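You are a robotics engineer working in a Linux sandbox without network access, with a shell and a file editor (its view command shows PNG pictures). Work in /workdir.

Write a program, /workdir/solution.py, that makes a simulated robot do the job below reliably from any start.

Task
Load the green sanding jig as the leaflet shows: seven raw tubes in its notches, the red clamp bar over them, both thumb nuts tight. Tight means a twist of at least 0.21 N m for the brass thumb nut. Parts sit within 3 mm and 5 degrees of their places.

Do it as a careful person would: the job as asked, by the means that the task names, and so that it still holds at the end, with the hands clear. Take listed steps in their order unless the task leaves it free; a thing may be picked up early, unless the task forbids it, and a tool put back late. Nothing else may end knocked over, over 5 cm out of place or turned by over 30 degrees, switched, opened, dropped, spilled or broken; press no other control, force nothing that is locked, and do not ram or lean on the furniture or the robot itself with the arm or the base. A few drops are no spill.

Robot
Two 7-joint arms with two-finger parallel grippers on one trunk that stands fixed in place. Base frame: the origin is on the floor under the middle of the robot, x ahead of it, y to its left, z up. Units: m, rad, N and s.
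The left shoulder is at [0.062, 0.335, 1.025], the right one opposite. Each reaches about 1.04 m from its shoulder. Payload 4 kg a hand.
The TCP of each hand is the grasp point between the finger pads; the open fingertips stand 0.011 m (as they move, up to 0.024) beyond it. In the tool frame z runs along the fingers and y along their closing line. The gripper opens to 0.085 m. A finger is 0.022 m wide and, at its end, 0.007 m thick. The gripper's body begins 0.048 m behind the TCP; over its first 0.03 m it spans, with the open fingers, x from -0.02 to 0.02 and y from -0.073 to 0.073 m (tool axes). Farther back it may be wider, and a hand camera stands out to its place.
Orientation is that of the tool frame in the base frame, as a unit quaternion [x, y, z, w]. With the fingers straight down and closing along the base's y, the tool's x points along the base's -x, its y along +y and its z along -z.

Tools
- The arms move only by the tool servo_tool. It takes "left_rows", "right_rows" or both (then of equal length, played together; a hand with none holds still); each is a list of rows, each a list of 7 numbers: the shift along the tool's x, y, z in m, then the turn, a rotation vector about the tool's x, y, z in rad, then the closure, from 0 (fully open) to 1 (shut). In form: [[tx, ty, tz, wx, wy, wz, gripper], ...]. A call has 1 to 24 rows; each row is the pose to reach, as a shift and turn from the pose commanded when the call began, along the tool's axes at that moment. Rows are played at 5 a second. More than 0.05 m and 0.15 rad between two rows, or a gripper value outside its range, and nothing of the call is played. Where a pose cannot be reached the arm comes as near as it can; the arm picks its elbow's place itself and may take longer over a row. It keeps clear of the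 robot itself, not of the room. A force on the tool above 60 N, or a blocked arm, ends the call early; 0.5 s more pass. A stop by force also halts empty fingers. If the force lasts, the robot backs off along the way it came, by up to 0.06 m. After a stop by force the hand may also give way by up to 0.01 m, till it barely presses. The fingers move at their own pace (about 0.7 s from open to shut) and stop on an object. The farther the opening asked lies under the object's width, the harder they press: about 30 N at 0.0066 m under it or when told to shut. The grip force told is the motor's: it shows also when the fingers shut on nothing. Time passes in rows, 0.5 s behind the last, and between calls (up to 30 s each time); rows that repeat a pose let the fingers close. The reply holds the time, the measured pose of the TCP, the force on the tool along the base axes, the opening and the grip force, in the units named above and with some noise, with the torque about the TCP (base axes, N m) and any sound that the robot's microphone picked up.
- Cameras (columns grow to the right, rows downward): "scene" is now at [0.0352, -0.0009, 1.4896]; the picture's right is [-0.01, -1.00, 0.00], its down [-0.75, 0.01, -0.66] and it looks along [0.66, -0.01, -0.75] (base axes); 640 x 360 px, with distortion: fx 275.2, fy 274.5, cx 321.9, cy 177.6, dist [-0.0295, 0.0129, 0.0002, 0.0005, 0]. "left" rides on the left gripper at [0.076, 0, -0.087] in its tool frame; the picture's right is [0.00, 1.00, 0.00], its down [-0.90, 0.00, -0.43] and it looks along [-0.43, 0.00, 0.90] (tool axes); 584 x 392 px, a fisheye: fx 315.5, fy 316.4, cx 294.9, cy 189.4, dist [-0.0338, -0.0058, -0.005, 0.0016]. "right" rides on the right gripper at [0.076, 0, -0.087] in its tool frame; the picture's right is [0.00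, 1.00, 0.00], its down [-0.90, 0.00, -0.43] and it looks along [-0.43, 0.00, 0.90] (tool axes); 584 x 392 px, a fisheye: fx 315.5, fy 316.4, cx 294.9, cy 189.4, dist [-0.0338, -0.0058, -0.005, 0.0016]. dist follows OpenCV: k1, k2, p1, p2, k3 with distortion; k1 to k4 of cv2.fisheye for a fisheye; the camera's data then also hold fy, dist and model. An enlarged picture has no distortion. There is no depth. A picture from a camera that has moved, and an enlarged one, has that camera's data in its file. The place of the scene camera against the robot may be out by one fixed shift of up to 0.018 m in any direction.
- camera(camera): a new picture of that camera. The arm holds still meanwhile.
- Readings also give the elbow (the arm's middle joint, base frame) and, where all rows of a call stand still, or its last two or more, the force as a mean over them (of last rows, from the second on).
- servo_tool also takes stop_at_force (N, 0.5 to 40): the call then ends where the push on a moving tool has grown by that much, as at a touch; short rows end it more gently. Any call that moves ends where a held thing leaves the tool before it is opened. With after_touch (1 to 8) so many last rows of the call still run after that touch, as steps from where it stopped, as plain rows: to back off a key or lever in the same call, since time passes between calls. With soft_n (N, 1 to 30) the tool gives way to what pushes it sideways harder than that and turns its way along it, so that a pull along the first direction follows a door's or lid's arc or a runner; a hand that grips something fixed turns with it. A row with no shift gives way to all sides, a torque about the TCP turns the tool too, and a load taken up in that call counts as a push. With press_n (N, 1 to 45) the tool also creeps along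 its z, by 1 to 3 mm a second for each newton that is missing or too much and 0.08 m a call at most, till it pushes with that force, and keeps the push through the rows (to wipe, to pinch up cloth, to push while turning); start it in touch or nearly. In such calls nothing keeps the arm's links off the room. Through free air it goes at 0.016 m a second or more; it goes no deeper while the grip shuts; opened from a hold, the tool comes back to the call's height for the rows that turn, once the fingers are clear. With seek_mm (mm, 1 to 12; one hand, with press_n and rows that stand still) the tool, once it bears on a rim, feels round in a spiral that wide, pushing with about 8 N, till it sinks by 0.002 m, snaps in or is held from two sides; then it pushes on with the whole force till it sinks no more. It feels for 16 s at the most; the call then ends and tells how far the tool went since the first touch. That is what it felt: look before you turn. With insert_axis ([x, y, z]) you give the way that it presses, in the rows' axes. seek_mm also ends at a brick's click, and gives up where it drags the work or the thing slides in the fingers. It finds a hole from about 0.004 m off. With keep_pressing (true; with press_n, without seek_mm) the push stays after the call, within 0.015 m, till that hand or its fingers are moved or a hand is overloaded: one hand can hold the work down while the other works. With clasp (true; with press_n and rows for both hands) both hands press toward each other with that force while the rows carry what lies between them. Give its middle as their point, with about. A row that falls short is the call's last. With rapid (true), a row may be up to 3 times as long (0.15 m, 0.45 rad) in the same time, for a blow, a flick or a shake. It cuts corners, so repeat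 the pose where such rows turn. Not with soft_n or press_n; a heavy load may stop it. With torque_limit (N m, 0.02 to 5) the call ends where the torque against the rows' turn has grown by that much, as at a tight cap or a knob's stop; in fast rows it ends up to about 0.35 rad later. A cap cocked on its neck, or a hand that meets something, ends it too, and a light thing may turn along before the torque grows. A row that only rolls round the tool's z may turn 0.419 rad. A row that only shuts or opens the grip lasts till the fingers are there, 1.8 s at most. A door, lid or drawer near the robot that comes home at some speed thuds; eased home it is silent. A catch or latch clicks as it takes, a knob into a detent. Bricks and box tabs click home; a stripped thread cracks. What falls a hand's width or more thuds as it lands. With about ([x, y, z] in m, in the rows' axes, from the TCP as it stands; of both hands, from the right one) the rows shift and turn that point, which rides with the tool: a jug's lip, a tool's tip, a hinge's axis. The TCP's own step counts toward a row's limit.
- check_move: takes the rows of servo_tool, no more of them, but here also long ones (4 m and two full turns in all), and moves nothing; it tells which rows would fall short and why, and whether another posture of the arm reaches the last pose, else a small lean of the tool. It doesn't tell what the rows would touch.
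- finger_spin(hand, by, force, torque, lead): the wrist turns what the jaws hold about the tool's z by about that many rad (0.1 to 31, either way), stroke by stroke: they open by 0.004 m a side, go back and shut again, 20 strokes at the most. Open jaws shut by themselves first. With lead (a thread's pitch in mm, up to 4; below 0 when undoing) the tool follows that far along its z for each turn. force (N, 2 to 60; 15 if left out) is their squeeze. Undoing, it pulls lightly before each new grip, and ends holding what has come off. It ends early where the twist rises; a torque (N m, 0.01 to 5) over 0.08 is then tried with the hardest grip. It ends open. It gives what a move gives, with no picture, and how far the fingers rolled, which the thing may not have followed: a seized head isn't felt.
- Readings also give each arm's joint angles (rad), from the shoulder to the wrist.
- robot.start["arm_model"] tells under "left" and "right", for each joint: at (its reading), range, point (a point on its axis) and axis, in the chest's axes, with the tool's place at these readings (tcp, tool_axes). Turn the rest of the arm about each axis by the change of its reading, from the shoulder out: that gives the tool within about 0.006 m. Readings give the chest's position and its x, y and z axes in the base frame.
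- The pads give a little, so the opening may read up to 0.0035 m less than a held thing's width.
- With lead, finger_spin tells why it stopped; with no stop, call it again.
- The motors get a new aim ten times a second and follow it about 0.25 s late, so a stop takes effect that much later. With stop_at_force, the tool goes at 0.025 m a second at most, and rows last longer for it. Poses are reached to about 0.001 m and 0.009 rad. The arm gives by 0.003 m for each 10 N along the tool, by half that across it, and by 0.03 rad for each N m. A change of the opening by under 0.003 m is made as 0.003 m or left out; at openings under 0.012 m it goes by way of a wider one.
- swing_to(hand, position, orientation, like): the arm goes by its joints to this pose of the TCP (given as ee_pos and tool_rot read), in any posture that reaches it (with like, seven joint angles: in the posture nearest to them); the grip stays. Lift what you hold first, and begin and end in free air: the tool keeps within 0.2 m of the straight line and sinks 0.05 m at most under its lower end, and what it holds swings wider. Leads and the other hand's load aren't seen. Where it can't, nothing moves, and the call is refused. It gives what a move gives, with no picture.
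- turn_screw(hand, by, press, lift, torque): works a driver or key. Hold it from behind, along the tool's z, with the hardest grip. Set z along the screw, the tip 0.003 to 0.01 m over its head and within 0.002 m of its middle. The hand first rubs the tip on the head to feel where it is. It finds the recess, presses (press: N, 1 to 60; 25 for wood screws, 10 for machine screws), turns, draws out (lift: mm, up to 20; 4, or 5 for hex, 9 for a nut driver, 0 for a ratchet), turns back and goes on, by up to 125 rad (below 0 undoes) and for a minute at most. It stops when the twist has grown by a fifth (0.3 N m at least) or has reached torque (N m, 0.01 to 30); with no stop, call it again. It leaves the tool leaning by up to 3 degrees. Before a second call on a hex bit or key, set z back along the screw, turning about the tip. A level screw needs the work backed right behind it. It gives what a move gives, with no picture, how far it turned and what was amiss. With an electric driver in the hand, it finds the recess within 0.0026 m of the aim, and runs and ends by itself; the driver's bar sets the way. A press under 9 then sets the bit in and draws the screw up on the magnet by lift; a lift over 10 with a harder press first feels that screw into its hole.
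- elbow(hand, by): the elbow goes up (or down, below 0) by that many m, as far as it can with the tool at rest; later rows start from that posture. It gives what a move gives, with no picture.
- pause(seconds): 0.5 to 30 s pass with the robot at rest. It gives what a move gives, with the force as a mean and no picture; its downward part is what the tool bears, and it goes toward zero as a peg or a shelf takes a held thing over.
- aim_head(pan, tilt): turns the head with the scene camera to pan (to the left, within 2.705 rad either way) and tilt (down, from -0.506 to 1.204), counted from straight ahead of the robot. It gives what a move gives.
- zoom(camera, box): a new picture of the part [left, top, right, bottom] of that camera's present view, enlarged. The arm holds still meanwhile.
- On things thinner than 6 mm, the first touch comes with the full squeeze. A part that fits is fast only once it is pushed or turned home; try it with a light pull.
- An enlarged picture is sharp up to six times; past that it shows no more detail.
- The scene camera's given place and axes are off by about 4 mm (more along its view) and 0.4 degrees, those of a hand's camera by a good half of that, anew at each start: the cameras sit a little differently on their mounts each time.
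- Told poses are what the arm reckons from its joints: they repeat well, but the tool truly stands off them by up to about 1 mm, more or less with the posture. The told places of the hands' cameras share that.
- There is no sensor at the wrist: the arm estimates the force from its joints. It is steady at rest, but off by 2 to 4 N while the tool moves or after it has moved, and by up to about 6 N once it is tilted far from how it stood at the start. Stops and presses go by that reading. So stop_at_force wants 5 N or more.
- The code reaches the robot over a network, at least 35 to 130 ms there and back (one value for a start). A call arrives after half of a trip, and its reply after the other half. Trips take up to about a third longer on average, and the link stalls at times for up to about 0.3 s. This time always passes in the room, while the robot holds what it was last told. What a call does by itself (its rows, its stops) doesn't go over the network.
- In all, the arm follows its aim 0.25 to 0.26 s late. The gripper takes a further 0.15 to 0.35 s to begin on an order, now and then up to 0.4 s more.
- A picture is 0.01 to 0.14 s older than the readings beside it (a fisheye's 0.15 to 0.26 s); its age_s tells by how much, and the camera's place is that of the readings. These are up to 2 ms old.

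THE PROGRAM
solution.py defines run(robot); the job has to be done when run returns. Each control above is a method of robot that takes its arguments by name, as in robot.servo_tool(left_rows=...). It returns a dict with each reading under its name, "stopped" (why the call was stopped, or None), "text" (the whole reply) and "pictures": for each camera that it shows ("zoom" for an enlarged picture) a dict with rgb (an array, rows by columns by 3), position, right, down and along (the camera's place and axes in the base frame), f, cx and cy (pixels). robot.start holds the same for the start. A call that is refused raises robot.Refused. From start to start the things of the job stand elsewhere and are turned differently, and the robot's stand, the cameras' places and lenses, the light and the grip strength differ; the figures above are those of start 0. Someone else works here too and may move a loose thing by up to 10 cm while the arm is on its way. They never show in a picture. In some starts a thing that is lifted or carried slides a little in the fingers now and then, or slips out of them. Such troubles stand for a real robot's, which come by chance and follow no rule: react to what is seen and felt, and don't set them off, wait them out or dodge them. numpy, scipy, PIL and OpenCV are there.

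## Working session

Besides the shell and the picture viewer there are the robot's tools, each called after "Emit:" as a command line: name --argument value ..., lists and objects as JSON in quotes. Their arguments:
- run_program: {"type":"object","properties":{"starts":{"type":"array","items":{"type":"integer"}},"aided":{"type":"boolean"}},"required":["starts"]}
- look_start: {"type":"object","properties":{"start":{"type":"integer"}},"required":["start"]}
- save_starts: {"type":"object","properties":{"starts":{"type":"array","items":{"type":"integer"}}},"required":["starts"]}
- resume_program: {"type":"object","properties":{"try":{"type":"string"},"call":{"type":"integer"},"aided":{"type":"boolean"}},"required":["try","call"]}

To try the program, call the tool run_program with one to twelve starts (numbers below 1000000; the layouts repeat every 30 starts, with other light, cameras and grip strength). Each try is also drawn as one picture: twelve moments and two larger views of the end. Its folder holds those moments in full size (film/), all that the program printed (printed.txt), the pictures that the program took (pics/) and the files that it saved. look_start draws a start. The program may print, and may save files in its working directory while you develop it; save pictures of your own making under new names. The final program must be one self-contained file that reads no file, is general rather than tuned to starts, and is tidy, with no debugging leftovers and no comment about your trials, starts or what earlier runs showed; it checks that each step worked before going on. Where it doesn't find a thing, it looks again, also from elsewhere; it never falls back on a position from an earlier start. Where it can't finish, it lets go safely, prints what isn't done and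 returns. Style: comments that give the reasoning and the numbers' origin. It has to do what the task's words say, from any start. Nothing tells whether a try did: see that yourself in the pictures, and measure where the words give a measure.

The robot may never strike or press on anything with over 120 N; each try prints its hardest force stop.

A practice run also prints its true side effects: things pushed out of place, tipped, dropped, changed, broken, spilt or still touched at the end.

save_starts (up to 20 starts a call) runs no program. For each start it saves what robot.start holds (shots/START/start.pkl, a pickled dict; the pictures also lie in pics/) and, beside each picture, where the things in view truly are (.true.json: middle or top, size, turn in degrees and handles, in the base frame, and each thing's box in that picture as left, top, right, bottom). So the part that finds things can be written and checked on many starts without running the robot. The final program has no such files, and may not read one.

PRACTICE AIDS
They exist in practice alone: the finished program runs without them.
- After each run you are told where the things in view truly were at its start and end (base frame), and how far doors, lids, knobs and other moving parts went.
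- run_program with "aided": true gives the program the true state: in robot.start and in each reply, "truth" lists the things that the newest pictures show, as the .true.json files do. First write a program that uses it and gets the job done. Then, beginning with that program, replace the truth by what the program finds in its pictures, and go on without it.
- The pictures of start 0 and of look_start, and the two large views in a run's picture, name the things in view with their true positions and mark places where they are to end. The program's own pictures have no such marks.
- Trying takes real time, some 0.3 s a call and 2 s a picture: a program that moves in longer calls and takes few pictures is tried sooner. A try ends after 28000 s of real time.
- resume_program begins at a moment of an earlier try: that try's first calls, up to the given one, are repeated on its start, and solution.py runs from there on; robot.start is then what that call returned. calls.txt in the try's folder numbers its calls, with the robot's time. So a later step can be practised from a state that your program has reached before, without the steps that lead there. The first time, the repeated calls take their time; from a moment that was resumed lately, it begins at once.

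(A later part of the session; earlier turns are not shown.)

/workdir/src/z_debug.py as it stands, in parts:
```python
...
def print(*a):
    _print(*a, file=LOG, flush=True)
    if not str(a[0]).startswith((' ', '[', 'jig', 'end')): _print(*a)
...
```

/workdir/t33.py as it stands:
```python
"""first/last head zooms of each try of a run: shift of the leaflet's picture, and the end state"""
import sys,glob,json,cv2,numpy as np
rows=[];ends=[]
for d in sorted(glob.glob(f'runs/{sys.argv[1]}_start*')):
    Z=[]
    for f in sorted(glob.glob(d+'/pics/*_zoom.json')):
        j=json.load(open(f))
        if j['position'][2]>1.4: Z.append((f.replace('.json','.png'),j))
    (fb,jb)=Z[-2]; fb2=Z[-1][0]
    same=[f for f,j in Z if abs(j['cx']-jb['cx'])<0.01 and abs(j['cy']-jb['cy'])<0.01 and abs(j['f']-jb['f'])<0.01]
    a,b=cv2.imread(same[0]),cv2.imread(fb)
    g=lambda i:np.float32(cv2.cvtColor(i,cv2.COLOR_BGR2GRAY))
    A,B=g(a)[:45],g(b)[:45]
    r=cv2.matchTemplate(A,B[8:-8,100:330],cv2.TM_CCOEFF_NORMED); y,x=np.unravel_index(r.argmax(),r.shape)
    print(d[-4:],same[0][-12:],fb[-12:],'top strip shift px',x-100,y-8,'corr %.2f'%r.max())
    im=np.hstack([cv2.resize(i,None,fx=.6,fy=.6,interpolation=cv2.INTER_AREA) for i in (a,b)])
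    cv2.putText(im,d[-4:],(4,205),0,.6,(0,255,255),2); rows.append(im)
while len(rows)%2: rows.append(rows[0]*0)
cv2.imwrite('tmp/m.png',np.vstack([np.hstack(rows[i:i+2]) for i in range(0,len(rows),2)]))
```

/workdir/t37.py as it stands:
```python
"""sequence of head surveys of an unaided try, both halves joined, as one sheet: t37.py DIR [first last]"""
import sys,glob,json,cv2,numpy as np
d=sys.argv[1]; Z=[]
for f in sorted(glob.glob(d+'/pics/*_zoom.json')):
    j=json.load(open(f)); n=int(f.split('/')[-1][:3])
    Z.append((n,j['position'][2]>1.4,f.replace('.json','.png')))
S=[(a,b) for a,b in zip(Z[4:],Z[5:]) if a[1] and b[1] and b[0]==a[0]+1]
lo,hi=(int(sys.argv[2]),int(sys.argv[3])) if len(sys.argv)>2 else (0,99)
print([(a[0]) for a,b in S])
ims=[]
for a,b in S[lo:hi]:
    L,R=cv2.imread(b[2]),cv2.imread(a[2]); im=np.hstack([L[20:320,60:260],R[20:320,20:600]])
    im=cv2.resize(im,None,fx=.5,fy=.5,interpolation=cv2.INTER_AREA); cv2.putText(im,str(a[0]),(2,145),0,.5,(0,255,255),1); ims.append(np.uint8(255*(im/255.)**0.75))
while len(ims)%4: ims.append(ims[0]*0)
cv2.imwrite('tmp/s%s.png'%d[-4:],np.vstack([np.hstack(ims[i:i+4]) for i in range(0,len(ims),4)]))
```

Emit:
run_program --starts '[1112,1113,1114,1115,1116,1117,1118,1119,1120,1121,1122,1123]' --aided false

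```text
start 1112: the program ran to its end; ended at 1112 s after 576 calls; force stops 0; side effects: none; picture: runs/061_start1112/film.png
truly, at the start (base frame, m): raw tube middle [0.618, -0.334, 0.762], turned 0.0 degrees; raw tube middle [0.618, -0.303, 0.762], turned 0.0 degrees; raw tube middle [0.618, -0.272, 0.762], turned 0.0 degrees; raw tube middle [0.618, -0.241, 0.762], turned 0.0 degrees; raw tube middle [0.618, -0.21, 0.762], turned 0.0 degrees; raw tube middle [0.618, -0.179, 0.762], turned 0.0 degrees; raw tube middle [0.618, -0.148, 0.762], turned 0.0 degrees; red clamp bar middle [0.674, 0.223, 0.746], turned -7.0 degrees; brass thumb nut middle [0.804, 0.304, 0.748], turned 6.0 degrees; brass thumb nut middle [0.712, 0.298, 0.748], turned 115.0 degrees; long wooden cradle middle [0.618, -0.241, 0.751], turned 0.0 degrees; leaflet middle [0.919, 0.028, 0.885], turned -90.0 degrees
truly, at the end (base frame, m): raw tube middle [0.685, -0.056, 0.768], turned 0.0 degrees; raw tube middle [0.684, -0.028, 0.768], turned 0.0 degrees; raw tube middle [0.685, 0.0, 0.768], turned 0.0 degrees; raw tube middle [0.684, 0.029, 0.768], turned 0.0 degrees; raw tube middle [0.684, 0.056, 0.768], turned 0.0 degrees; raw tube middle [0.686, 0.084, 0.768], turned 0.0 degrees; raw tube middle [0.685, 0.113, 0.768], turned 0.0 degrees; red clamp bar middle [0.575, 0.028, 0.78], turned -90.0 degrees; brass thumb nut middle [0.575, -0.085, 0.794], turned 4.0 degrees; brass thumb nut middle [0.575, 0.141, 0.794], turned 89.0 degrees; long wooden cradle middle [0.618, -0.241, 0.751], turned 0.0 degrees
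Done: the jig is loaded and both nuts are tight.

start 1113: the program ran to its end; ended at 1163 s after 597 calls; force stops 0; side effects: none; picture: runs/061_start1113/film.png
truly, at the start (base frame, m): raw tube middle [0.66, -0.375, 0.762], turned -3.0 degrees; raw tube middle [0.662, -0.344, 0.762], turned -3.0 degrees; raw tube middle [0.664, -0.313, 0.762], turned -3.0 degrees; raw tube middle [0.665, -0.282, 0.762], turned -3.0 degrees; raw tube middle [0.667, -0.251, 0.762], turned -3.0 degrees; raw tube middle [0.669, -0.22, 0.762], turned -3.0 degrees; raw tube middle [0.73, 0.053, 0.757], turned -106.0 degrees; red clamp bar middle [0.676, 0.169, 0.746], turned -1.0 degrees; brass thumb nut middle [0.608, 0.25, 0.748], turned 18.0 degrees; brass thumb nut middle [0.772, 0.242, 0.748], turned -157.0 degrees; long wooden cradle middle [0.665, -0.282, 0.751], turned -3.0 degrees
truly, at the end (base frame, m): raw tube middle [0.686, -0.106, 0.768], turned 0.0 degrees; raw tube middle [0.684, -0.077, 0.768], turned 0.0 degrees; raw tube middle [0.685, -0.05, 0.768], turned 0.0 degrees; raw tube middle [0.685, -0.022, 0.768], turned 0.0 degrees; raw tube middle [0.685, 0.006, 0.768], turned 0.0 degrees; raw tube middle [0.686, 0.034, 0.768], turned 0.0 degrees; raw tube middle [0.685, 0.062, 0.768], turned 0.0 degrees; red clamp bar middle [0.575, -0.022, 0.78], turned -90.0 degrees; brass thumb nut middle [0.575, -0.135, 0.794], turned -31.0 degrees; brass thumb nut middle [0.575, 0.091, 0.794], turned 157.0 degrees; long wooden cradle middle [0.665, -0.282, 0.751], turned -3.0 degrees
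Looking again: the fingers do not hold the nut
Done: the jig is loaded and both nuts are tight.

start 1114: the program ran to its end; ended at 1135 s after 589 calls; force stops 0; side effects: none; picture: runs/061_start1114/film.png
truly, at the start (base frame, m): raw tube middle [0.674, -0.325, 0.762], turned -2.0 degrees; raw tube middle [0.674, -0.294, 0.762], turned -2.0 degrees; raw tube middle [0.675, -0.263, 0.762], turned -2.0 degrees; raw tube middle [0.676, -0.232, 0.762], turned -2.0 degrees; raw tube middle [0.677, -0.201, 0.762], turned -2.0 degrees; raw tube middle [0.678, -0.17, 0.762], turned -2.0 degrees; raw tube middle [0.678, -0.139, 0.762], turned -2.0 degrees; red clamp bar middle [0.75, 0.342, 0.746], turned 3.0 degrees; brass thumb nut middle [0.683, 0.253, 0.748], turned 118.0 degrees; brass thumb nut middle [0.799, 0.226, 0.748], turned 114.0 degrees; long wooden cradle middle [0.676, -0.232, 0.751], turned -2.0 degrees
truly, at the end (base frame, m): raw tube middle [0.686, -0.056, 0.768], turned 0.0 degrees; raw tube middle [0.685, -0.027, 0.768], turned 0.0 degrees; raw tube middle [0.686, 0.0, 0.768], turned 0.0 degrees; raw tube middle [0.686, 0.028, 0.768], turned 0.0 degrees; raw tube middle [0.686, 0.056, 0.768], turned 0.0 degrees; raw tube middle [0.684, 0.084, 0.768], turned 0.0 degrees; raw tube middle [0.686, 0.112, 0.768], turned 0.0 degrees; red clamp bar middle [0.575, 0.029, 0.78], turned -90.0 degrees; brass thumb nut middle [0.575, 0.141, 0.794], turned 98.0 degrees; brass thumb nut middle [0.575, -0.085, 0.794], turned 107.0 degrees; long wooden cradle middle [0.676, -0.232, 0.751], turned -1.0 degrees
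Looking again: stopped in row 9 (left hand): the force on the tool changed by as much as was asked
Done: the jig is loaded and both nuts are tight.

start 1115: the program ran to its end; ended at 1150 s after 592 calls; force stops 0; side effects: none; picture: runs/061_start1115/film.png
truly, at the start (base frame, m): raw tube middle [0.677, -0.373, 0.762], turned -2.0 degrees; raw tube middle [0.678, -0.342, 0.762], turned -2.0 degrees; raw tube middle [0.679, -0.311, 0.762], turned -2.0 degrees; raw tube middle [0.68, -0.28, 0.762], turned -2.0 degrees; raw tube middle [0.681, -0.249, 0.762], turned -2.0 degrees; raw tube middle [0.682, -0.218, 0.762], turned -2.0 degrees; raw tube middle [0.683, -0.187, 0.762], turned -2.0 degrees; red clamp bar middle [0.645, 0.151, 0.746], turned -3.0 degrees; brass thumb nut middle [0.756, 0.234, 0.748], turned 6.0 degrees; brass thumb nut middle [0.547, 0.23, 0.748], turned -175.0 degrees; long wooden cradle middle [0.68, -0.28, 0.751], turned -2.0 degrees
truly, at the end (base frame, m): raw tube middle [0.685, -0.106, 0.768], turned 0.0 degrees; raw tube middle [0.685, -0.078, 0.768], turned 0.0 degrees; raw tube middle [0.685, -0.049, 0.768], turned 0.0 degrees; raw tube middle [0.686, -0.021, 0.768], turned 0.0 degrees; raw tube middle [0.686, 0.006, 0.768], turned 0.0 degrees; raw tube middle [0.684, 0.034, 0.768], turned 0.0 degrees; raw tube middle [0.686, 0.062, 0.768], turned 0.0 degrees; red clamp bar middle [0.575, -0.021, 0.78], turned -90.0 degrees; brass thumb nut middle [0.575, -0.135, 0.794], turned 4.0 degrees; brass thumb nut middle [0.575, 0.091, 0.794], turned -172.0 degrees; long wooden cradle middle [0.68, -0.28, 0.751], turned -2.0 degrees
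Looking again: the fingers do not hold the nut
Done: the jig is loaded and both nuts are tight.

start 1116: the program ran to its end; ended at 1206 s after 599 calls; force stops 0; side effects: none; picture: runs/061_start1116/film.png
truly, at the start (base frame, m): raw tube middle [0.685, -0.323, 0.762], turned 0.0 degrees; raw tube middle [0.685, -0.292, 0.762], turned 0.0 degrees; raw tube middle [0.685, -0.261, 0.762], turned 0.0 degrees; raw tube middle [0.685, -0.23, 0.762], turned 0.0 degrees; raw tube middle [0.712, -0.356, 0.746], turned 178.0 degrees; raw tube middle [0.685, -0.168, 0.762], turned 0.0 degrees; raw tube middle [0.634, 0.07, 0.759], turned -103.0 degrees; red clamp bar middle [0.614, 0.227, 0.746], turned 27.0 degrees; brass thumb nut middle [0.785, 0.244, 0.748], turned -134.0 degrees; brass thumb nut middle [0.578, 0.331, 0.748], turned 83.0 degrees; long wooden cradle middle [0.685, -0.23, 0.751], turned 0.0 degrees
truly, at the end (base frame, m): raw tube middle [0.685, -0.028, 0.768], turned 0.0 degrees; raw tube middle [0.685, 0.001, 0.768], turned 0.0 degrees; raw tube middle [0.685, 0.029, 0.768], turned 0.0 degrees; raw tube middle [0.685, 0.056, 0.768], turned 0.0 degrees; raw tube middle [0.685, -0.056, 0.768], turned 180.0 degrees; raw tube middle [0.685, 0.084, 0.768], turned 0.0 degrees; raw tube middle [0.684, 0.112, 0.768], turned 0.0 degrees; red clamp bar middle [0.575, 0.027, 0.78], turned -90.0 degrees; brass thumb nut middle [0.575, 0.141, 0.794], turned -155.0 degrees; brass thumb nut middle [0.575, -0.085, 0.794], turned 51.0 degrees; long wooden cradle middle [0.685, -0.231, 0.751], turned 0.0 degrees
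Looking again: stopped in row 5 (left hand): the held thing left the tool
Done: the jig is loaded and both nuts are tight.

start 1117: the program ran to its end; ended at 1271 s after 615 calls; force stops 0; side effects: none; picture: runs/061_start1117/film.png
truly, at the start (base frame, m): raw tube middle [0.671, -0.372, 0.762], turned -2.0 degrees; raw tube middle [0.672, -0.341, 0.762], turned -2.0 degrees; raw tube middle [0.674, -0.31, 0.762], turned -2.0 degrees; raw tube middle [0.675, -0.279, 0.762], turned -2.0 degrees; raw tube middle [0.676, -0.248, 0.762], turned -2.0 degrees; raw tube middle [0.677, -0.217, 0.762], turned -2.0 degrees; raw tube middle [0.678, -0.186, 0.762], turned -2.0 degrees; red clamp bar middle [0.701, 0.18, 0.746], turned 4.0 degrees; brass thumb nut middle [0.635, 0.29, 0.748], turned 102.0 degrees; brass thumb nut middle [0.53, 0.249, 0.748], turned -154.0 degrees; long wooden cradle middle [0.675, -0.279, 0.751], turned -2.0 degrees
truly, at the end (base frame, m): raw tube middle [0.685, -0.106, 0.768], turned 0.0 degrees; raw tube middle [0.684, -0.077, 0.768], turned 0.0 degrees; raw tube middle [0.685, -0.05, 0.768], turned 0.0 degrees; raw tube middle [0.685, -0.021, 0.768], turned 0.0 degrees; raw tube middle [0.686, 0.006, 0.768], turned 0.0 degrees; raw tube middle [0.685, 0.034, 0.768], turned 0.0 degrees; raw tube middle [0.684, 0.062, 0.768], turned 0.0 degrees; red clamp bar middle [0.575, -0.021, 0.78], turned -90.0 degrees; brass thumb nut middle [0.575, -0.135, 0.794], turned 63.0 degrees; brass thumb nut middle [0.575, 0.091, 0.794], turned -175.0 degrees; long wooden cradle middle [0.675, -0.279, 0.751], turned -2.0 degrees
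Looking again: stopped in row 11 (left hand): the held thing left the tool
Done: the jig is loaded and both nuts are tight.

start 1118: the program ran to its end; ended at 1118 s after 577 calls; force stops 0; side effects: none; picture: runs/061_start1118/film.png
truly, at the start (base frame, m): raw tube middle [0.685, -0.273, 0.762], turned 0.0 degrees; raw tube middle [0.685, -0.242, 0.762], turned 0.0 degrees; raw tube middle [0.685, -0.211, 0.762], turned 0.0 degrees; raw tube middle [0.685, -0.18, 0.762], turned 0.0 degrees; raw tube middle [0.685, -0.149, 0.762], turned 0.0 degrees; raw tube middle [0.685, -0.118, 0.762], turned 0.0 degrees; raw tube middle [0.685, -0.087, 0.762], turned 0.0 degrees; red clamp bar middle [0.67, 0.25, 0.746], turned -1.0 degrees; brass thumb nut middle [0.613, 0.325, 0.748], turned 67.0 degrees; brass thumb nut middle [0.704, 0.325, 0.748], turned -91.0 degrees; long wooden cradle middle [0.685, -0.18, 0.751], turned 0.0 degrees
truly, at the end (base frame, m): raw tube middle [0.684, -0.006, 0.768], turned 0.0 degrees; raw tube middle [0.685, 0.022, 0.768], turned 0.0 degrees; raw tube middle [0.685, 0.05, 0.768], turned 0.0 degrees; raw tube middle [0.684, 0.078, 0.768], turned 0.0 degrees; raw tube middle [0.684, 0.106, 0.768], turned 0.0 degrees; raw tube middle [0.685, 0.134, 0.768], turned 0.0 degrees; raw tube middle [0.684, 0.162, 0.768], turned 0.0 degrees; red clamp bar middle [0.576, 0.078, 0.78], turned -90.0 degrees; brass thumb nut middle [0.575, 0.191, 0.794], turned 44.0 degrees; brass thumb nut middle [0.575, -0.035, 0.794], turned -103.0 degrees; long wooden cradle middle [0.685, -0.18, 0.751], turned 0.0 degrees
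Done: the jig is loaded and both nuts are tight.

start 1119: the program ran to its end; ended at 1251 s after 704 calls; force stops 0; side effects: none; picture: runs/061_start1119/film.png
truly, at the start (base frame, m): raw tube middle [0.675, -0.271, 0.762], turned -1.0 degrees; raw tube middle [0.676, -0.24, 0.762], turned -1.0 degrees; raw tube middle [0.677, -0.209, 0.762], turned -1.0 degrees; raw tube middle [0.72, 0.132, 0.757], turned 62.0 degrees; raw tube middle [0.678, -0.147, 0.762], turned -1.0 degrees; raw tube middle [0.679, -0.116, 0.762], turned -1.0 degrees; raw tube middle [0.679, -0.085, 0.762], turned -1.0 degrees; red clamp bar middle [0.675, 0.258, 0.746], turned -2.0 degrees; brass thumb nut middle [0.644, 0.351, 0.748], turned -169.0 degrees; brass thumb nut middle [0.788, 0.321, 0.748], turned -68.0 degrees; long wooden cradle middle [0.677, -0.178, 0.751], turned -1.0 degrees; leaflet middle [0.919, 0.078, 0.885], turned -90.0 degrees
truly, at the end (base frame, m): raw tube middle [0.685, -0.006, 0.768], turned 0.0 degrees; raw tube middle [0.685, 0.022, 0.768], turned 0.0 degrees; raw tube middle [0.685, 0.051, 0.768], turned 0.0 degrees; raw tube middle [0.684, 0.162, 0.768], turned 0.0 degrees; raw tube middle [0.685, 0.079, 0.768], turned 0.0 degrees; raw tube middle [0.686, 0.106, 0.768], turned 0.0 degrees; raw tube middle [0.684, 0.134, 0.768], turned 0.0 degrees; red clamp bar middle [0.575, 0.079, 0.78], turned -90.0 degrees; brass thumb nut middle [0.575, 0.191, 0.794], turned 169.0 degrees; brass thumb nut middle [0.575, -0.035, 0.794], turned -75.0 degrees; long wooden cradle middle [0.677, -0.179, 0.751], turned -1.0 degrees
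Done: the jig is loaded and both nuts are tight.

start 1120: the program ran to its end; ended at 1331 s after 656 calls; force stops 0; side effects: none; picture: runs/061_start1120/film.png
truly, at the start (base frame, m): raw tube middle [0.679, -0.334, 0.762], turned 3.0 degrees; raw tube middle [0.677, -0.303, 0.762], turned 3.0 degrees; raw tube middle [0.676, -0.272, 0.762], turned 3.0 degrees; raw tube middle [0.758, -0.237, 0.762], turned 2.0 degrees; raw tube middle [0.673, -0.21, 0.762], turned 3.0 degrees; raw tube middle [0.671, -0.179, 0.762], turned 3.0 degrees; raw tube middle [0.646, 0.018, 0.756], turned 82.0 degrees; red clamp bar middle [0.639, 0.232, 0.746], turned -8.0 degrees; brass thumb nut middle [0.714, 0.308, 0.748], turned -6.0 degrees; brass thumb nut middle [0.789, 0.299, 0.748], turned -153.0 degrees; long wooden cradle middle [0.674, -0.241, 0.751], turned 3.0 degrees
truly, at the end (base frame, m): raw tube middle [0.685, 0.0, 0.768], turned 0.0 degrees; raw tube middle [0.686, 0.028, 0.768], turned 0.0 degrees; raw tube middle [0.686, 0.057, 0.768], turned 0.0 degrees; raw tube middle [0.684, -0.056, 0.768], turned 0.0 degrees; raw tube middle [0.685, -0.028, 0.768], turned 0.0 degrees; raw tube middle [0.685, 0.084, 0.768], turned 0.0 degrees; raw tube middle [0.684, 0.113, 0.768], turned 180.0 degrees; red clamp bar middle [0.575, 0.028, 0.78], turned -90.0 degrees; brass thumb nut middle [0.575, 0.141, 0.794], turned 84.0 degrees; brass thumb nut middle [0.575, -0.085, 0.794], turned -158.0 degrees; long wooden cradle middle [0.674, -0.241, 0.751], turned 3.0 degrees
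Looking again: stopped in row 6 (left hand): the held thing left the tool
Looking again: stopped in row 9 (left hand): the held thing left the tool
Done: the jig is loaded and both nuts are tight.

start 1121: the program ran to its end; ended at 1171 s after 577 calls; force stops 0; side effects: none; picture: runs/061_start1121/film.png
truly, at the start (base frame, m): raw tube middle [0.685, -0.273, 0.762], turned 0.0 degrees; raw tube middle [0.685, -0.242, 0.762], turned 0.0 degrees; raw tube middle [0.685, -0.211, 0.762], turned 0.0 degrees; raw tube middle [0.645, -0.149, 0.762], turned 180.0 degrees; raw tube middle [0.733, 0.164, 0.758], turned -74.0 degrees; raw tube middle [0.685, -0.118, 0.762], turned 0.0 degrees; raw tube middle [0.685, -0.087, 0.762], turned 0.0 degrees; red clamp bar middle [0.618, 0.262, 0.746], turned -17.0 degrees; brass thumb nut middle [0.562, 0.348, 0.748], turned -9.0 degrees; brass thumb nut middle [0.721, 0.352, 0.748], turned 100.0 degrees; long wooden cradle middle [0.685, -0.18, 0.751], turned 0.0 degrees
truly, at the end (base frame, m): raw tube middle [0.685, -0.006, 0.768], turned 0.0 degrees; raw tube middle [0.685, 0.022, 0.768], turned 0.0 degrees; raw tube middle [0.684, 0.05, 0.768], turned 0.0 degrees; raw tube middle [0.684, 0.078, 0.768], turned 180.0 degrees; raw tube middle [0.686, 0.163, 0.768], turned 0.0 degrees; raw tube middle [0.685, 0.106, 0.768], turned 0.0 degrees; raw tube middle [0.684, 0.134, 0.768], turned 0.0 degrees; red clamp bar middle [0.576, 0.079, 0.78], turned -90.0 degrees; brass thumb nut middle [0.575, 0.191, 0.794], turned -35.0 degrees; brass thumb nut middle [0.575, -0.035, 0.794], turned 95.0 degrees; long wooden cradle middle [0.685, -0.18, 0.751], turned 0.0 degrees
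Done: the jig is loaded and both nuts are tight.

start 1122: the program ran to its end; ended at 1179 s after 639 calls; force stops 0; side effects: none; picture: runs/061_start1122/film.png
truly, at the start (base frame, m): raw tube middle [0.676, -0.236, 0.762], turned 2.0 degrees; raw tube middle [0.675, -0.205, 0.762], turned 2.0 degrees; raw tube middle [0.674, -0.174, 0.762], turned 2.0 degrees; raw tube middle [0.672, -0.143, 0.762], turned 2.0 degrees; raw tube middle [0.671, -0.112, 0.762], turned 2.0 degrees; raw tube middle [0.67, -0.081, 0.762], turned 2.0 degrees; raw tube middle [0.739, 0.18, 0.759], turned -60.0 degrees; red clamp bar middle [0.757, 0.311, 0.746], turned 0.0 degrees; brass thumb nut middle [0.649, 0.425, 0.748], turned -64.0 degrees; brass thumb nut middle [0.835, 0.371, 0.748], turned 141.0 degrees; long wooden cradle middle [0.672, -0.143, 0.751], turned 2.0 degrees
truly, at the end (base frame, m): raw tube middle [0.734, 0.044, 0.768], turned 0.0 degrees; raw tube middle [0.735, 0.073, 0.768], turned 0.0 degrees; raw tube middle [0.735, 0.1, 0.768], turned 0.0 degrees; raw tube middle [0.735, 0.128, 0.768], turned 0.0 degrees; raw tube middle [0.734, 0.157, 0.768], turned 0.0 degrees; raw tube middle [0.734, 0.184, 0.768], turned 0.0 degrees; raw tube middle [0.735, 0.212, 0.768], turned 0.0 degrees; red clamp bar middle [0.625, 0.128, 0.78], turned -90.0 degrees; brass thumb nut middle [0.625, 0.015, 0.794], turned -94.0 degrees; brass thumb nut middle [0.625, 0.241, 0.794], turned 141.0 degrees; long wooden cradle middle [0.672, -0.143, 0.751], turned 2.0 degrees
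Done: the jig is loaded and both nuts are tight.

start 1123: the program ran to its end; ended at 1156 s after 578 calls; force stops 0; side effects: none; picture: runs/061_start1123/film.png
truly, at the start (base frame, m): raw tube middle [0.685, -0.323, 0.762], turned 0.0 degrees; raw tube middle [0.685, -0.292, 0.762], turned 0.0 degrees; raw tube middle [0.685, -0.261, 0.762], turned 0.0 degrees; raw tube middle [0.685, -0.23, 0.762], turned 0.0 degrees; raw tube middle [0.685, -0.199, 0.762], turned 0.0 degrees; raw tube middle [0.685, -0.168, 0.762], turned 0.0 degrees; raw tube middle [0.65, 0.098, 0.757], turned 74.0 degrees; red clamp bar middle [0.654, 0.196, 0.746], turned -178.0 degrees; brass thumb nut middle [0.793, 0.277, 0.748], turned 116.0 degrees; brass thumb nut middle [0.725, 0.31, 0.748], turned -32.0 degrees; long wooden cradle middle [0.685, -0.23, 0.751], turned 0.0 degrees
truly, at the end (base frame, m): raw tube middle [0.685, -0.056, 0.768], turned 0.0 degrees; raw tube middle [0.684, -0.028, 0.768], turned 0.0 degrees; raw tube middle [0.685, 0.0, 0.768], turned 0.0 degrees; raw tube middle [0.685, 0.028, 0.768], turned 0.0 degrees; raw tube middle [0.685, 0.056, 0.768], turned 0.0 degrees; raw tube middle [0.685, 0.084, 0.768], turned 0.0 degrees; raw tube middle [0.685, 0.112, 0.768], turned 180.0 degrees; red clamp bar middle [0.575, 0.028, 0.78], turned 90.0 degrees; brass thumb nut middle [0.575, -0.085, 0.794], turned 109.0 degrees; brass thumb nut middle [0.575, 0.141, 0.794], turned -53.0 degrees; long wooden cradle middle [0.685, -0.23, 0.751], turned 0.0 degrees
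Done: the jig is loaded and both nuts are tight.
```

```bash
cd /workdir; python3 t33.py 061; cp tmp/m.png tmp/ends.png; for s in 1113 1114 1115 1116 1117 1120; do python3 t37.py runs/061_start$s 6 16; done; python3 -c "
import cv2,numpy as np
cv2.imwrite('tmp/m2.png',np.vstack([np.vstack([cv2.imread('tmp/s%d.png'%s),np.full((8,1560,3),255,np.uint8)]) for s in (1113,1114,1115,1116,1117,1120)]))"
```

```text
1112 050_zoom.png 627_zoom.png top strip shift px 0 0 corr 1.00
1113 051_zoom.png 650_zoom.png top strip shift px 0 0 corr 1.00
1114 051_zoom.png 641_zoom.png top strip shift px 0 0 corr 1.00
1115 051_zoom.png 644_zoom.png top strip shift px 0 0 corr 1.00
1116 015_zoom.png 653_zoom.png top strip shift px 0 0 corr 1.00
1117 051_zoom.png 671_zoom.png top strip shift px 0 0 corr 1.00
1118 051_zoom.png 627_zoom.png top strip shift px 0 0 corr 1.00
1119 051_zoom.png 758_zoom.png top strip shift px 0 0 corr 1.00
1120 051_zoom.png 711_zoom.png top strip shift px 0 0 corr 1.00
1121 052_zoom.png 628_zoom.png top strip shift px 0 0 corr 1.00
1122 050_zoom.png 691_zoom.png top strip shift px 0 0 corr 1.00
1123 053_zoom.png 630_zoom.png top strip shift px 0 0 corr 1.00
[51, 80, 104, 126, 148, 170, 191, 212, 237, 254, 274, 296, 650]
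[51, 76, 100, 123, 145, 167, 188, 209, 224, 248, 267, 287, 641]
[51, 76, 100, 123, 145, 167, 188, 209, 234, 250, 269, 290, 644]
[52, 80, 103, 126, 148, 169, 191, 214, 240, 259, 278, 298, 653]
[51, 76, 100, 123, 145, 167, 188, 209, 234, 253, 273, 296, 316, 671]
[51, 77, 101, 124, 146, 168, 189, 211, 236, 255, 273, 297, 320, 339, 359, 711]
```

View /workdir/tmp/ends.png

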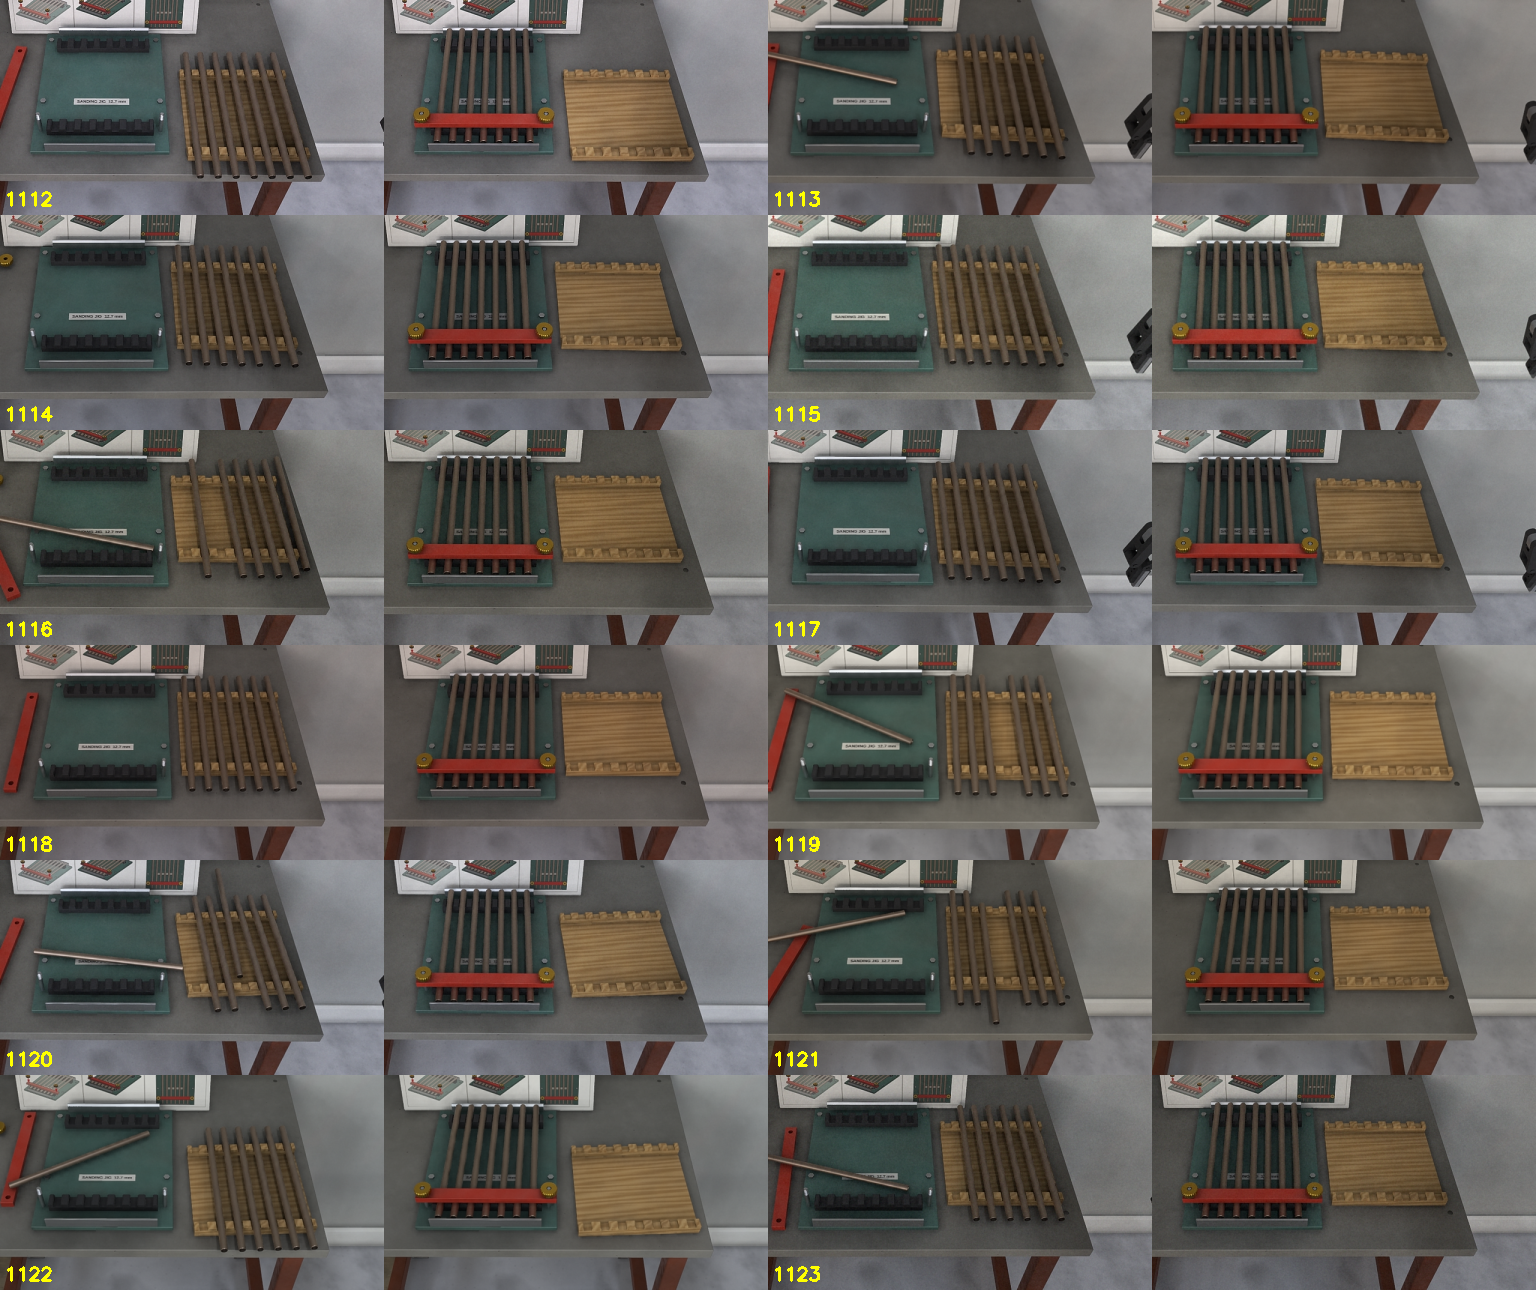

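View /workdir/tmp/m2.png

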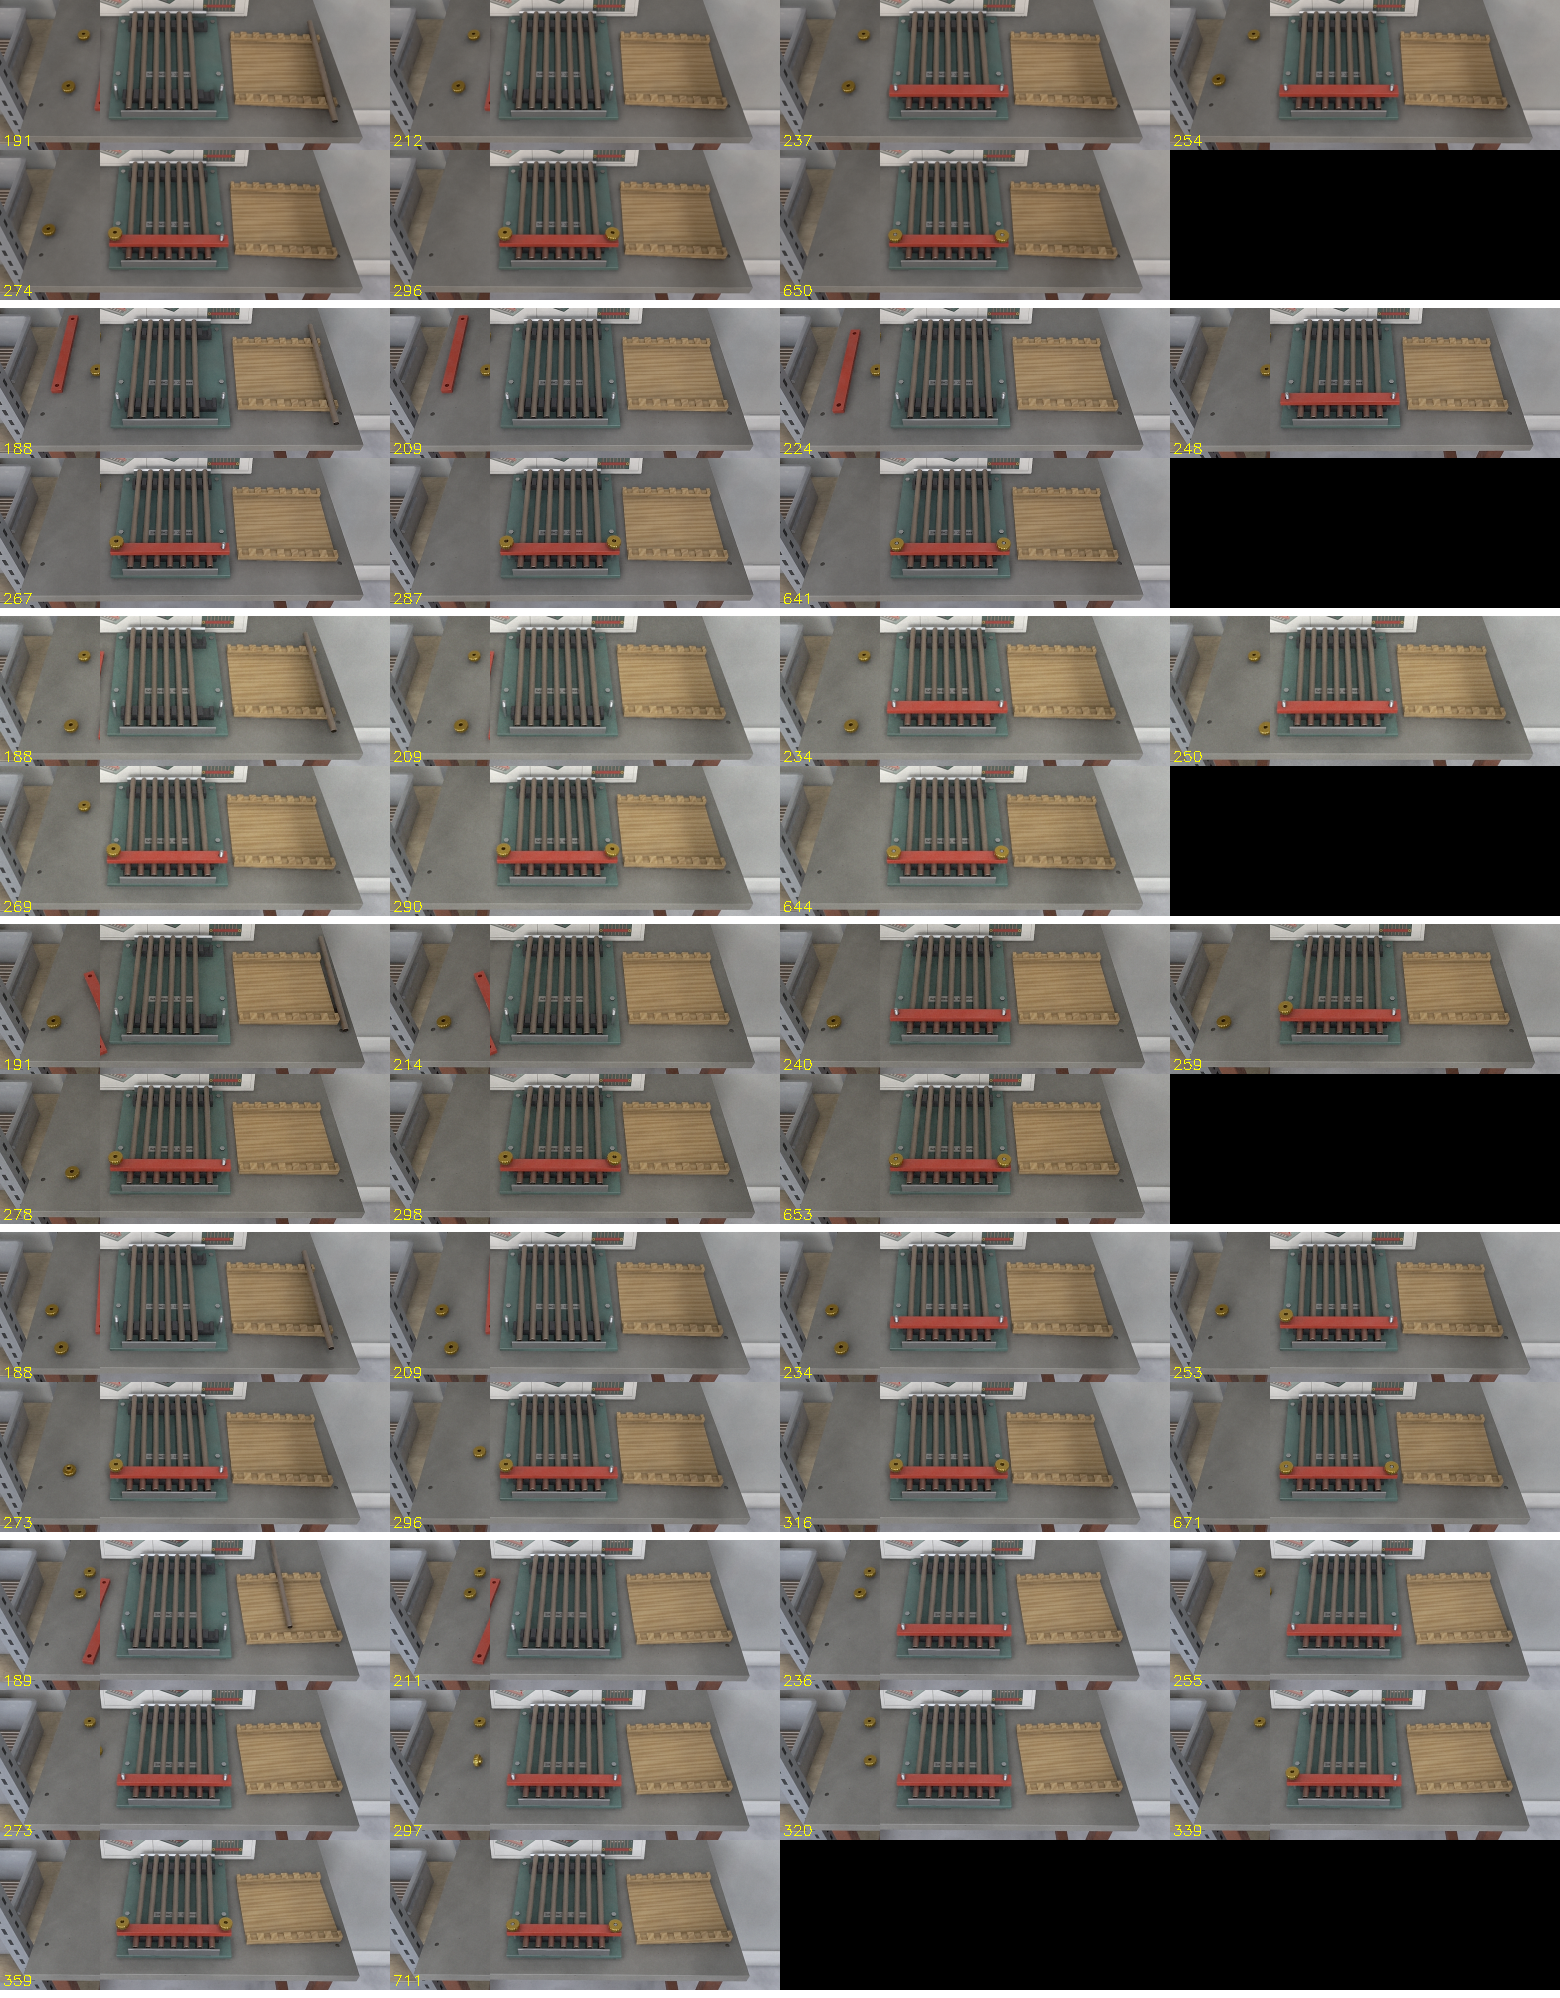

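```bash
cd /workdir && cat > t38.py <<'E'
import sys
for d in sys.argv[1:]:
    C=[l.split() for l in open(d+'/calls.txt')]; s=''.join('z' if c[-1]=='zoom' else 'f' if c[-1]=='finger_spin' else 's' for c in C)
    print(d,[(i+1,C[i][1]) for i in range(40,len(s)-1) if s[i:i+2]=='zz'][7:])
E
python3 t38.py runs/061_start1116 runs/061_start1117 runs/061_start1120 runs/059_start1111; grep -l "held thing left" runs/0[3-6]*/printed.txt runs/0[3-6]*/log.txt 2>/dev/null | tr '\n' ' '; echo; for r in 030_start316 044_start406 045_start412 058_start483; do echo $r; grep -B3 -m1 "held thing" runs/$r/log.txt | cut -c1-200; done; echo; cat runs/0{30,44,45,53,58}_*/log.txt | grep -E "left along|right along" | grep -- "-> nut" | sed -E 's/.*(tilt \S+ beyond \S+).*nut\[ *\S+ +(\S+).*/\1 y \2/' | sort | uniq -c | sort -rn | head -20
```

```text
runs/061_start1116 [(179, '344.2'), (202, '392.5'), (220, '428.5'), (237, '463.2'), (256, '510.1'), (598, '1205.4')]
runs/061_start1117 [(174, '331.1'), (196, '379.2'), (214, '415.1'), (232, '451.6'), (253, '525.0'), (272, '565.5'), (614, '1271.0')]
runs/061_start1120 [(177, '332.8'), (199, '378.4'), (217, '411.9'), (234, '460.3'), (255, '525.8'), (276, '576.2'), (294, '610.7'), (313, '648.8'), (655, '1330.5')]
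runs/059_start1111 [(179, '333.4'), (201, '379.5'), (219, '413.3'), (237, '455.9'), (256, '495.3'), (598, '1191.2')]
runs/030_start316/printed.txt runs/030_start323/printed.txt runs/031_start1029/printed.txt runs/044_start406/printed.txt runs/045_start412/printed.txt runs/045_start413/printed.txt runs/052_start445/printed.txt runs/053_start465/printed.txt runs/053_start473/printed.txt runs/053_start474/printed.txt runs/058_start483/printed.txt runs/059_start1103/printed.txt runs/059_start1111/printed.txt runs/061_start1116/printed.txt runs/061_start1117/printed.txt runs/061_start1120/printed.txt runs/030_start316/log.txt runs/030_start323/log.txt runs/030_start324/log.txt runs/044_start406/log.txt runs/045_start412/log.txt runs/045_start413/log.txt runs/046_start424/log.txt runs/046_start430/log.txt runs/046_start432/log.txt runs/049_start443/log.txt runs/049_start444/log.txt runs/049_start445/log.txt runs/052_start445/log.txt runs/053_start465/log.txt runs/053_start473/log.txt runs/053_start474/log.txt runs/058_start483/log.txt 
030_start316
[190] t 360 survey cbnnttttttt seated [0.8 0.  0.  0.  0.  0.  0.  0. ] moved ['bar[-110.    0.   41.  -90.    0.]']
   located nut[-22.  270.2   8.    0.    0. ] err [-1.  -0.8 -0. ] h0 t0 -> ('[ 0.  -0.5  0. ] h0 t0', 'sup 0.89', 'p0')
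   [195] left along 0 tilt 0.00 beyond 17.5 open 46 h -0 roll 0.0 -> nut[-110.   113.    62.   -22.5    0. ] roll 0.0 via 0
      [200] stopped: stopped in row 7 (left hand): the held thing left the tool; the commanded p
044_start406
[200] t 379 survey cbnnttttttt seated [1.7 0.  0.  0.  0.  0.  0.  0. ] moved ['bar[-111.   -1.   41.  -90.    0.]']
   located nut[-21.8 270.4   8.    0.    0. ] err [-0.8 -0.6 -0. ] h0 t0 -> ('[-0.8 -1.2 -0. ] h0 t0', 'sup 0.89', 'p0')
   [205] left along 0 tilt 0.00 beyond 17.5 open 46 h 0 roll 0.0 -> nut[-110.   113.    62.   -22.5    0. ] roll 0.0 via 0
      [210] stopped: stopped in row 8 (left hand): the held thing left the tool; the commanded p
045_start412
   nutx [-1.6 -0.7] False
   located nut[ 93.5 265.6   8.    0.    0. ] err [-2.5 -0.4 -0. ] h0 t0 -> ('[-2. -0.  0.] h0 t0', 'sup 0.90', 'p0')
   [221] left along 0 tilt 0.30 beyond 19.5 open 46 h -0 roll 0.0 -> nut[-110.  -113.    62.   -22.5    0. ] roll 0.0 via 0
      [227] stopped: stopped in row 7 (left hand): the held thing left the tool; the commanded p
058_start483
   nutx [-1.4 -0.3] False
   located nut[ 84.  263.1   8.    0.    0. ] err [-3.  -0.9 -0. ] h0 t0 -> ('[-0.  -0.6  0. ] h0 t0', 'sup 0.76', 'p0')
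   [344] left along 0 tilt 0.15 beyond 19.5 open 46 h 23 roll 0.0 -> nut[-110. -113.   62.  -45.    0.] roll 0.0 via 0
      [349] stopped: stopped in row 12 (left hand): the held thing left the tool; the commanded 

     43 tilt 0.00 beyond 17.5 y 113.
     17 tilt 0.15 beyond 19.5 y -113.
     15 tilt 0.00 beyond 17.5 y -113.
      8 tilt 0.00 beyond 19.5 y -113.
      7 tilt 0.15 beyond 19.5 y 113.
      7 tilt 0.00 beyond 19.5 y 113.
      6 tilt 0.45 beyond 21.5 y -113.
      6 tilt 0.30 beyond 19.5 y -113.
      4 tilt -0.45 beyond 21.5 y -113.
      3 tilt 0.45 beyond 21.5 y 113.
      3 tilt 0.30 beyond 23.2 y -113.
      3 tilt 0.30 beyond 19.5 y 113.
      2 tilt -0.25 beyond 19.5 y -113.
      1 tilt 3.67 beyond 21.5 y 250.
      1 tilt 0.53 beyond 21.5 y -113.
      1 tilt 0.00 beyond 21.5 y 113.
      1 tilt -2.99 beyond 19.5 y 210.
```

```bash
cd /workdir && md5sum solution.py
```

```text
38e0577f8b726e3ac43b448b08dbe374  solution.py
```

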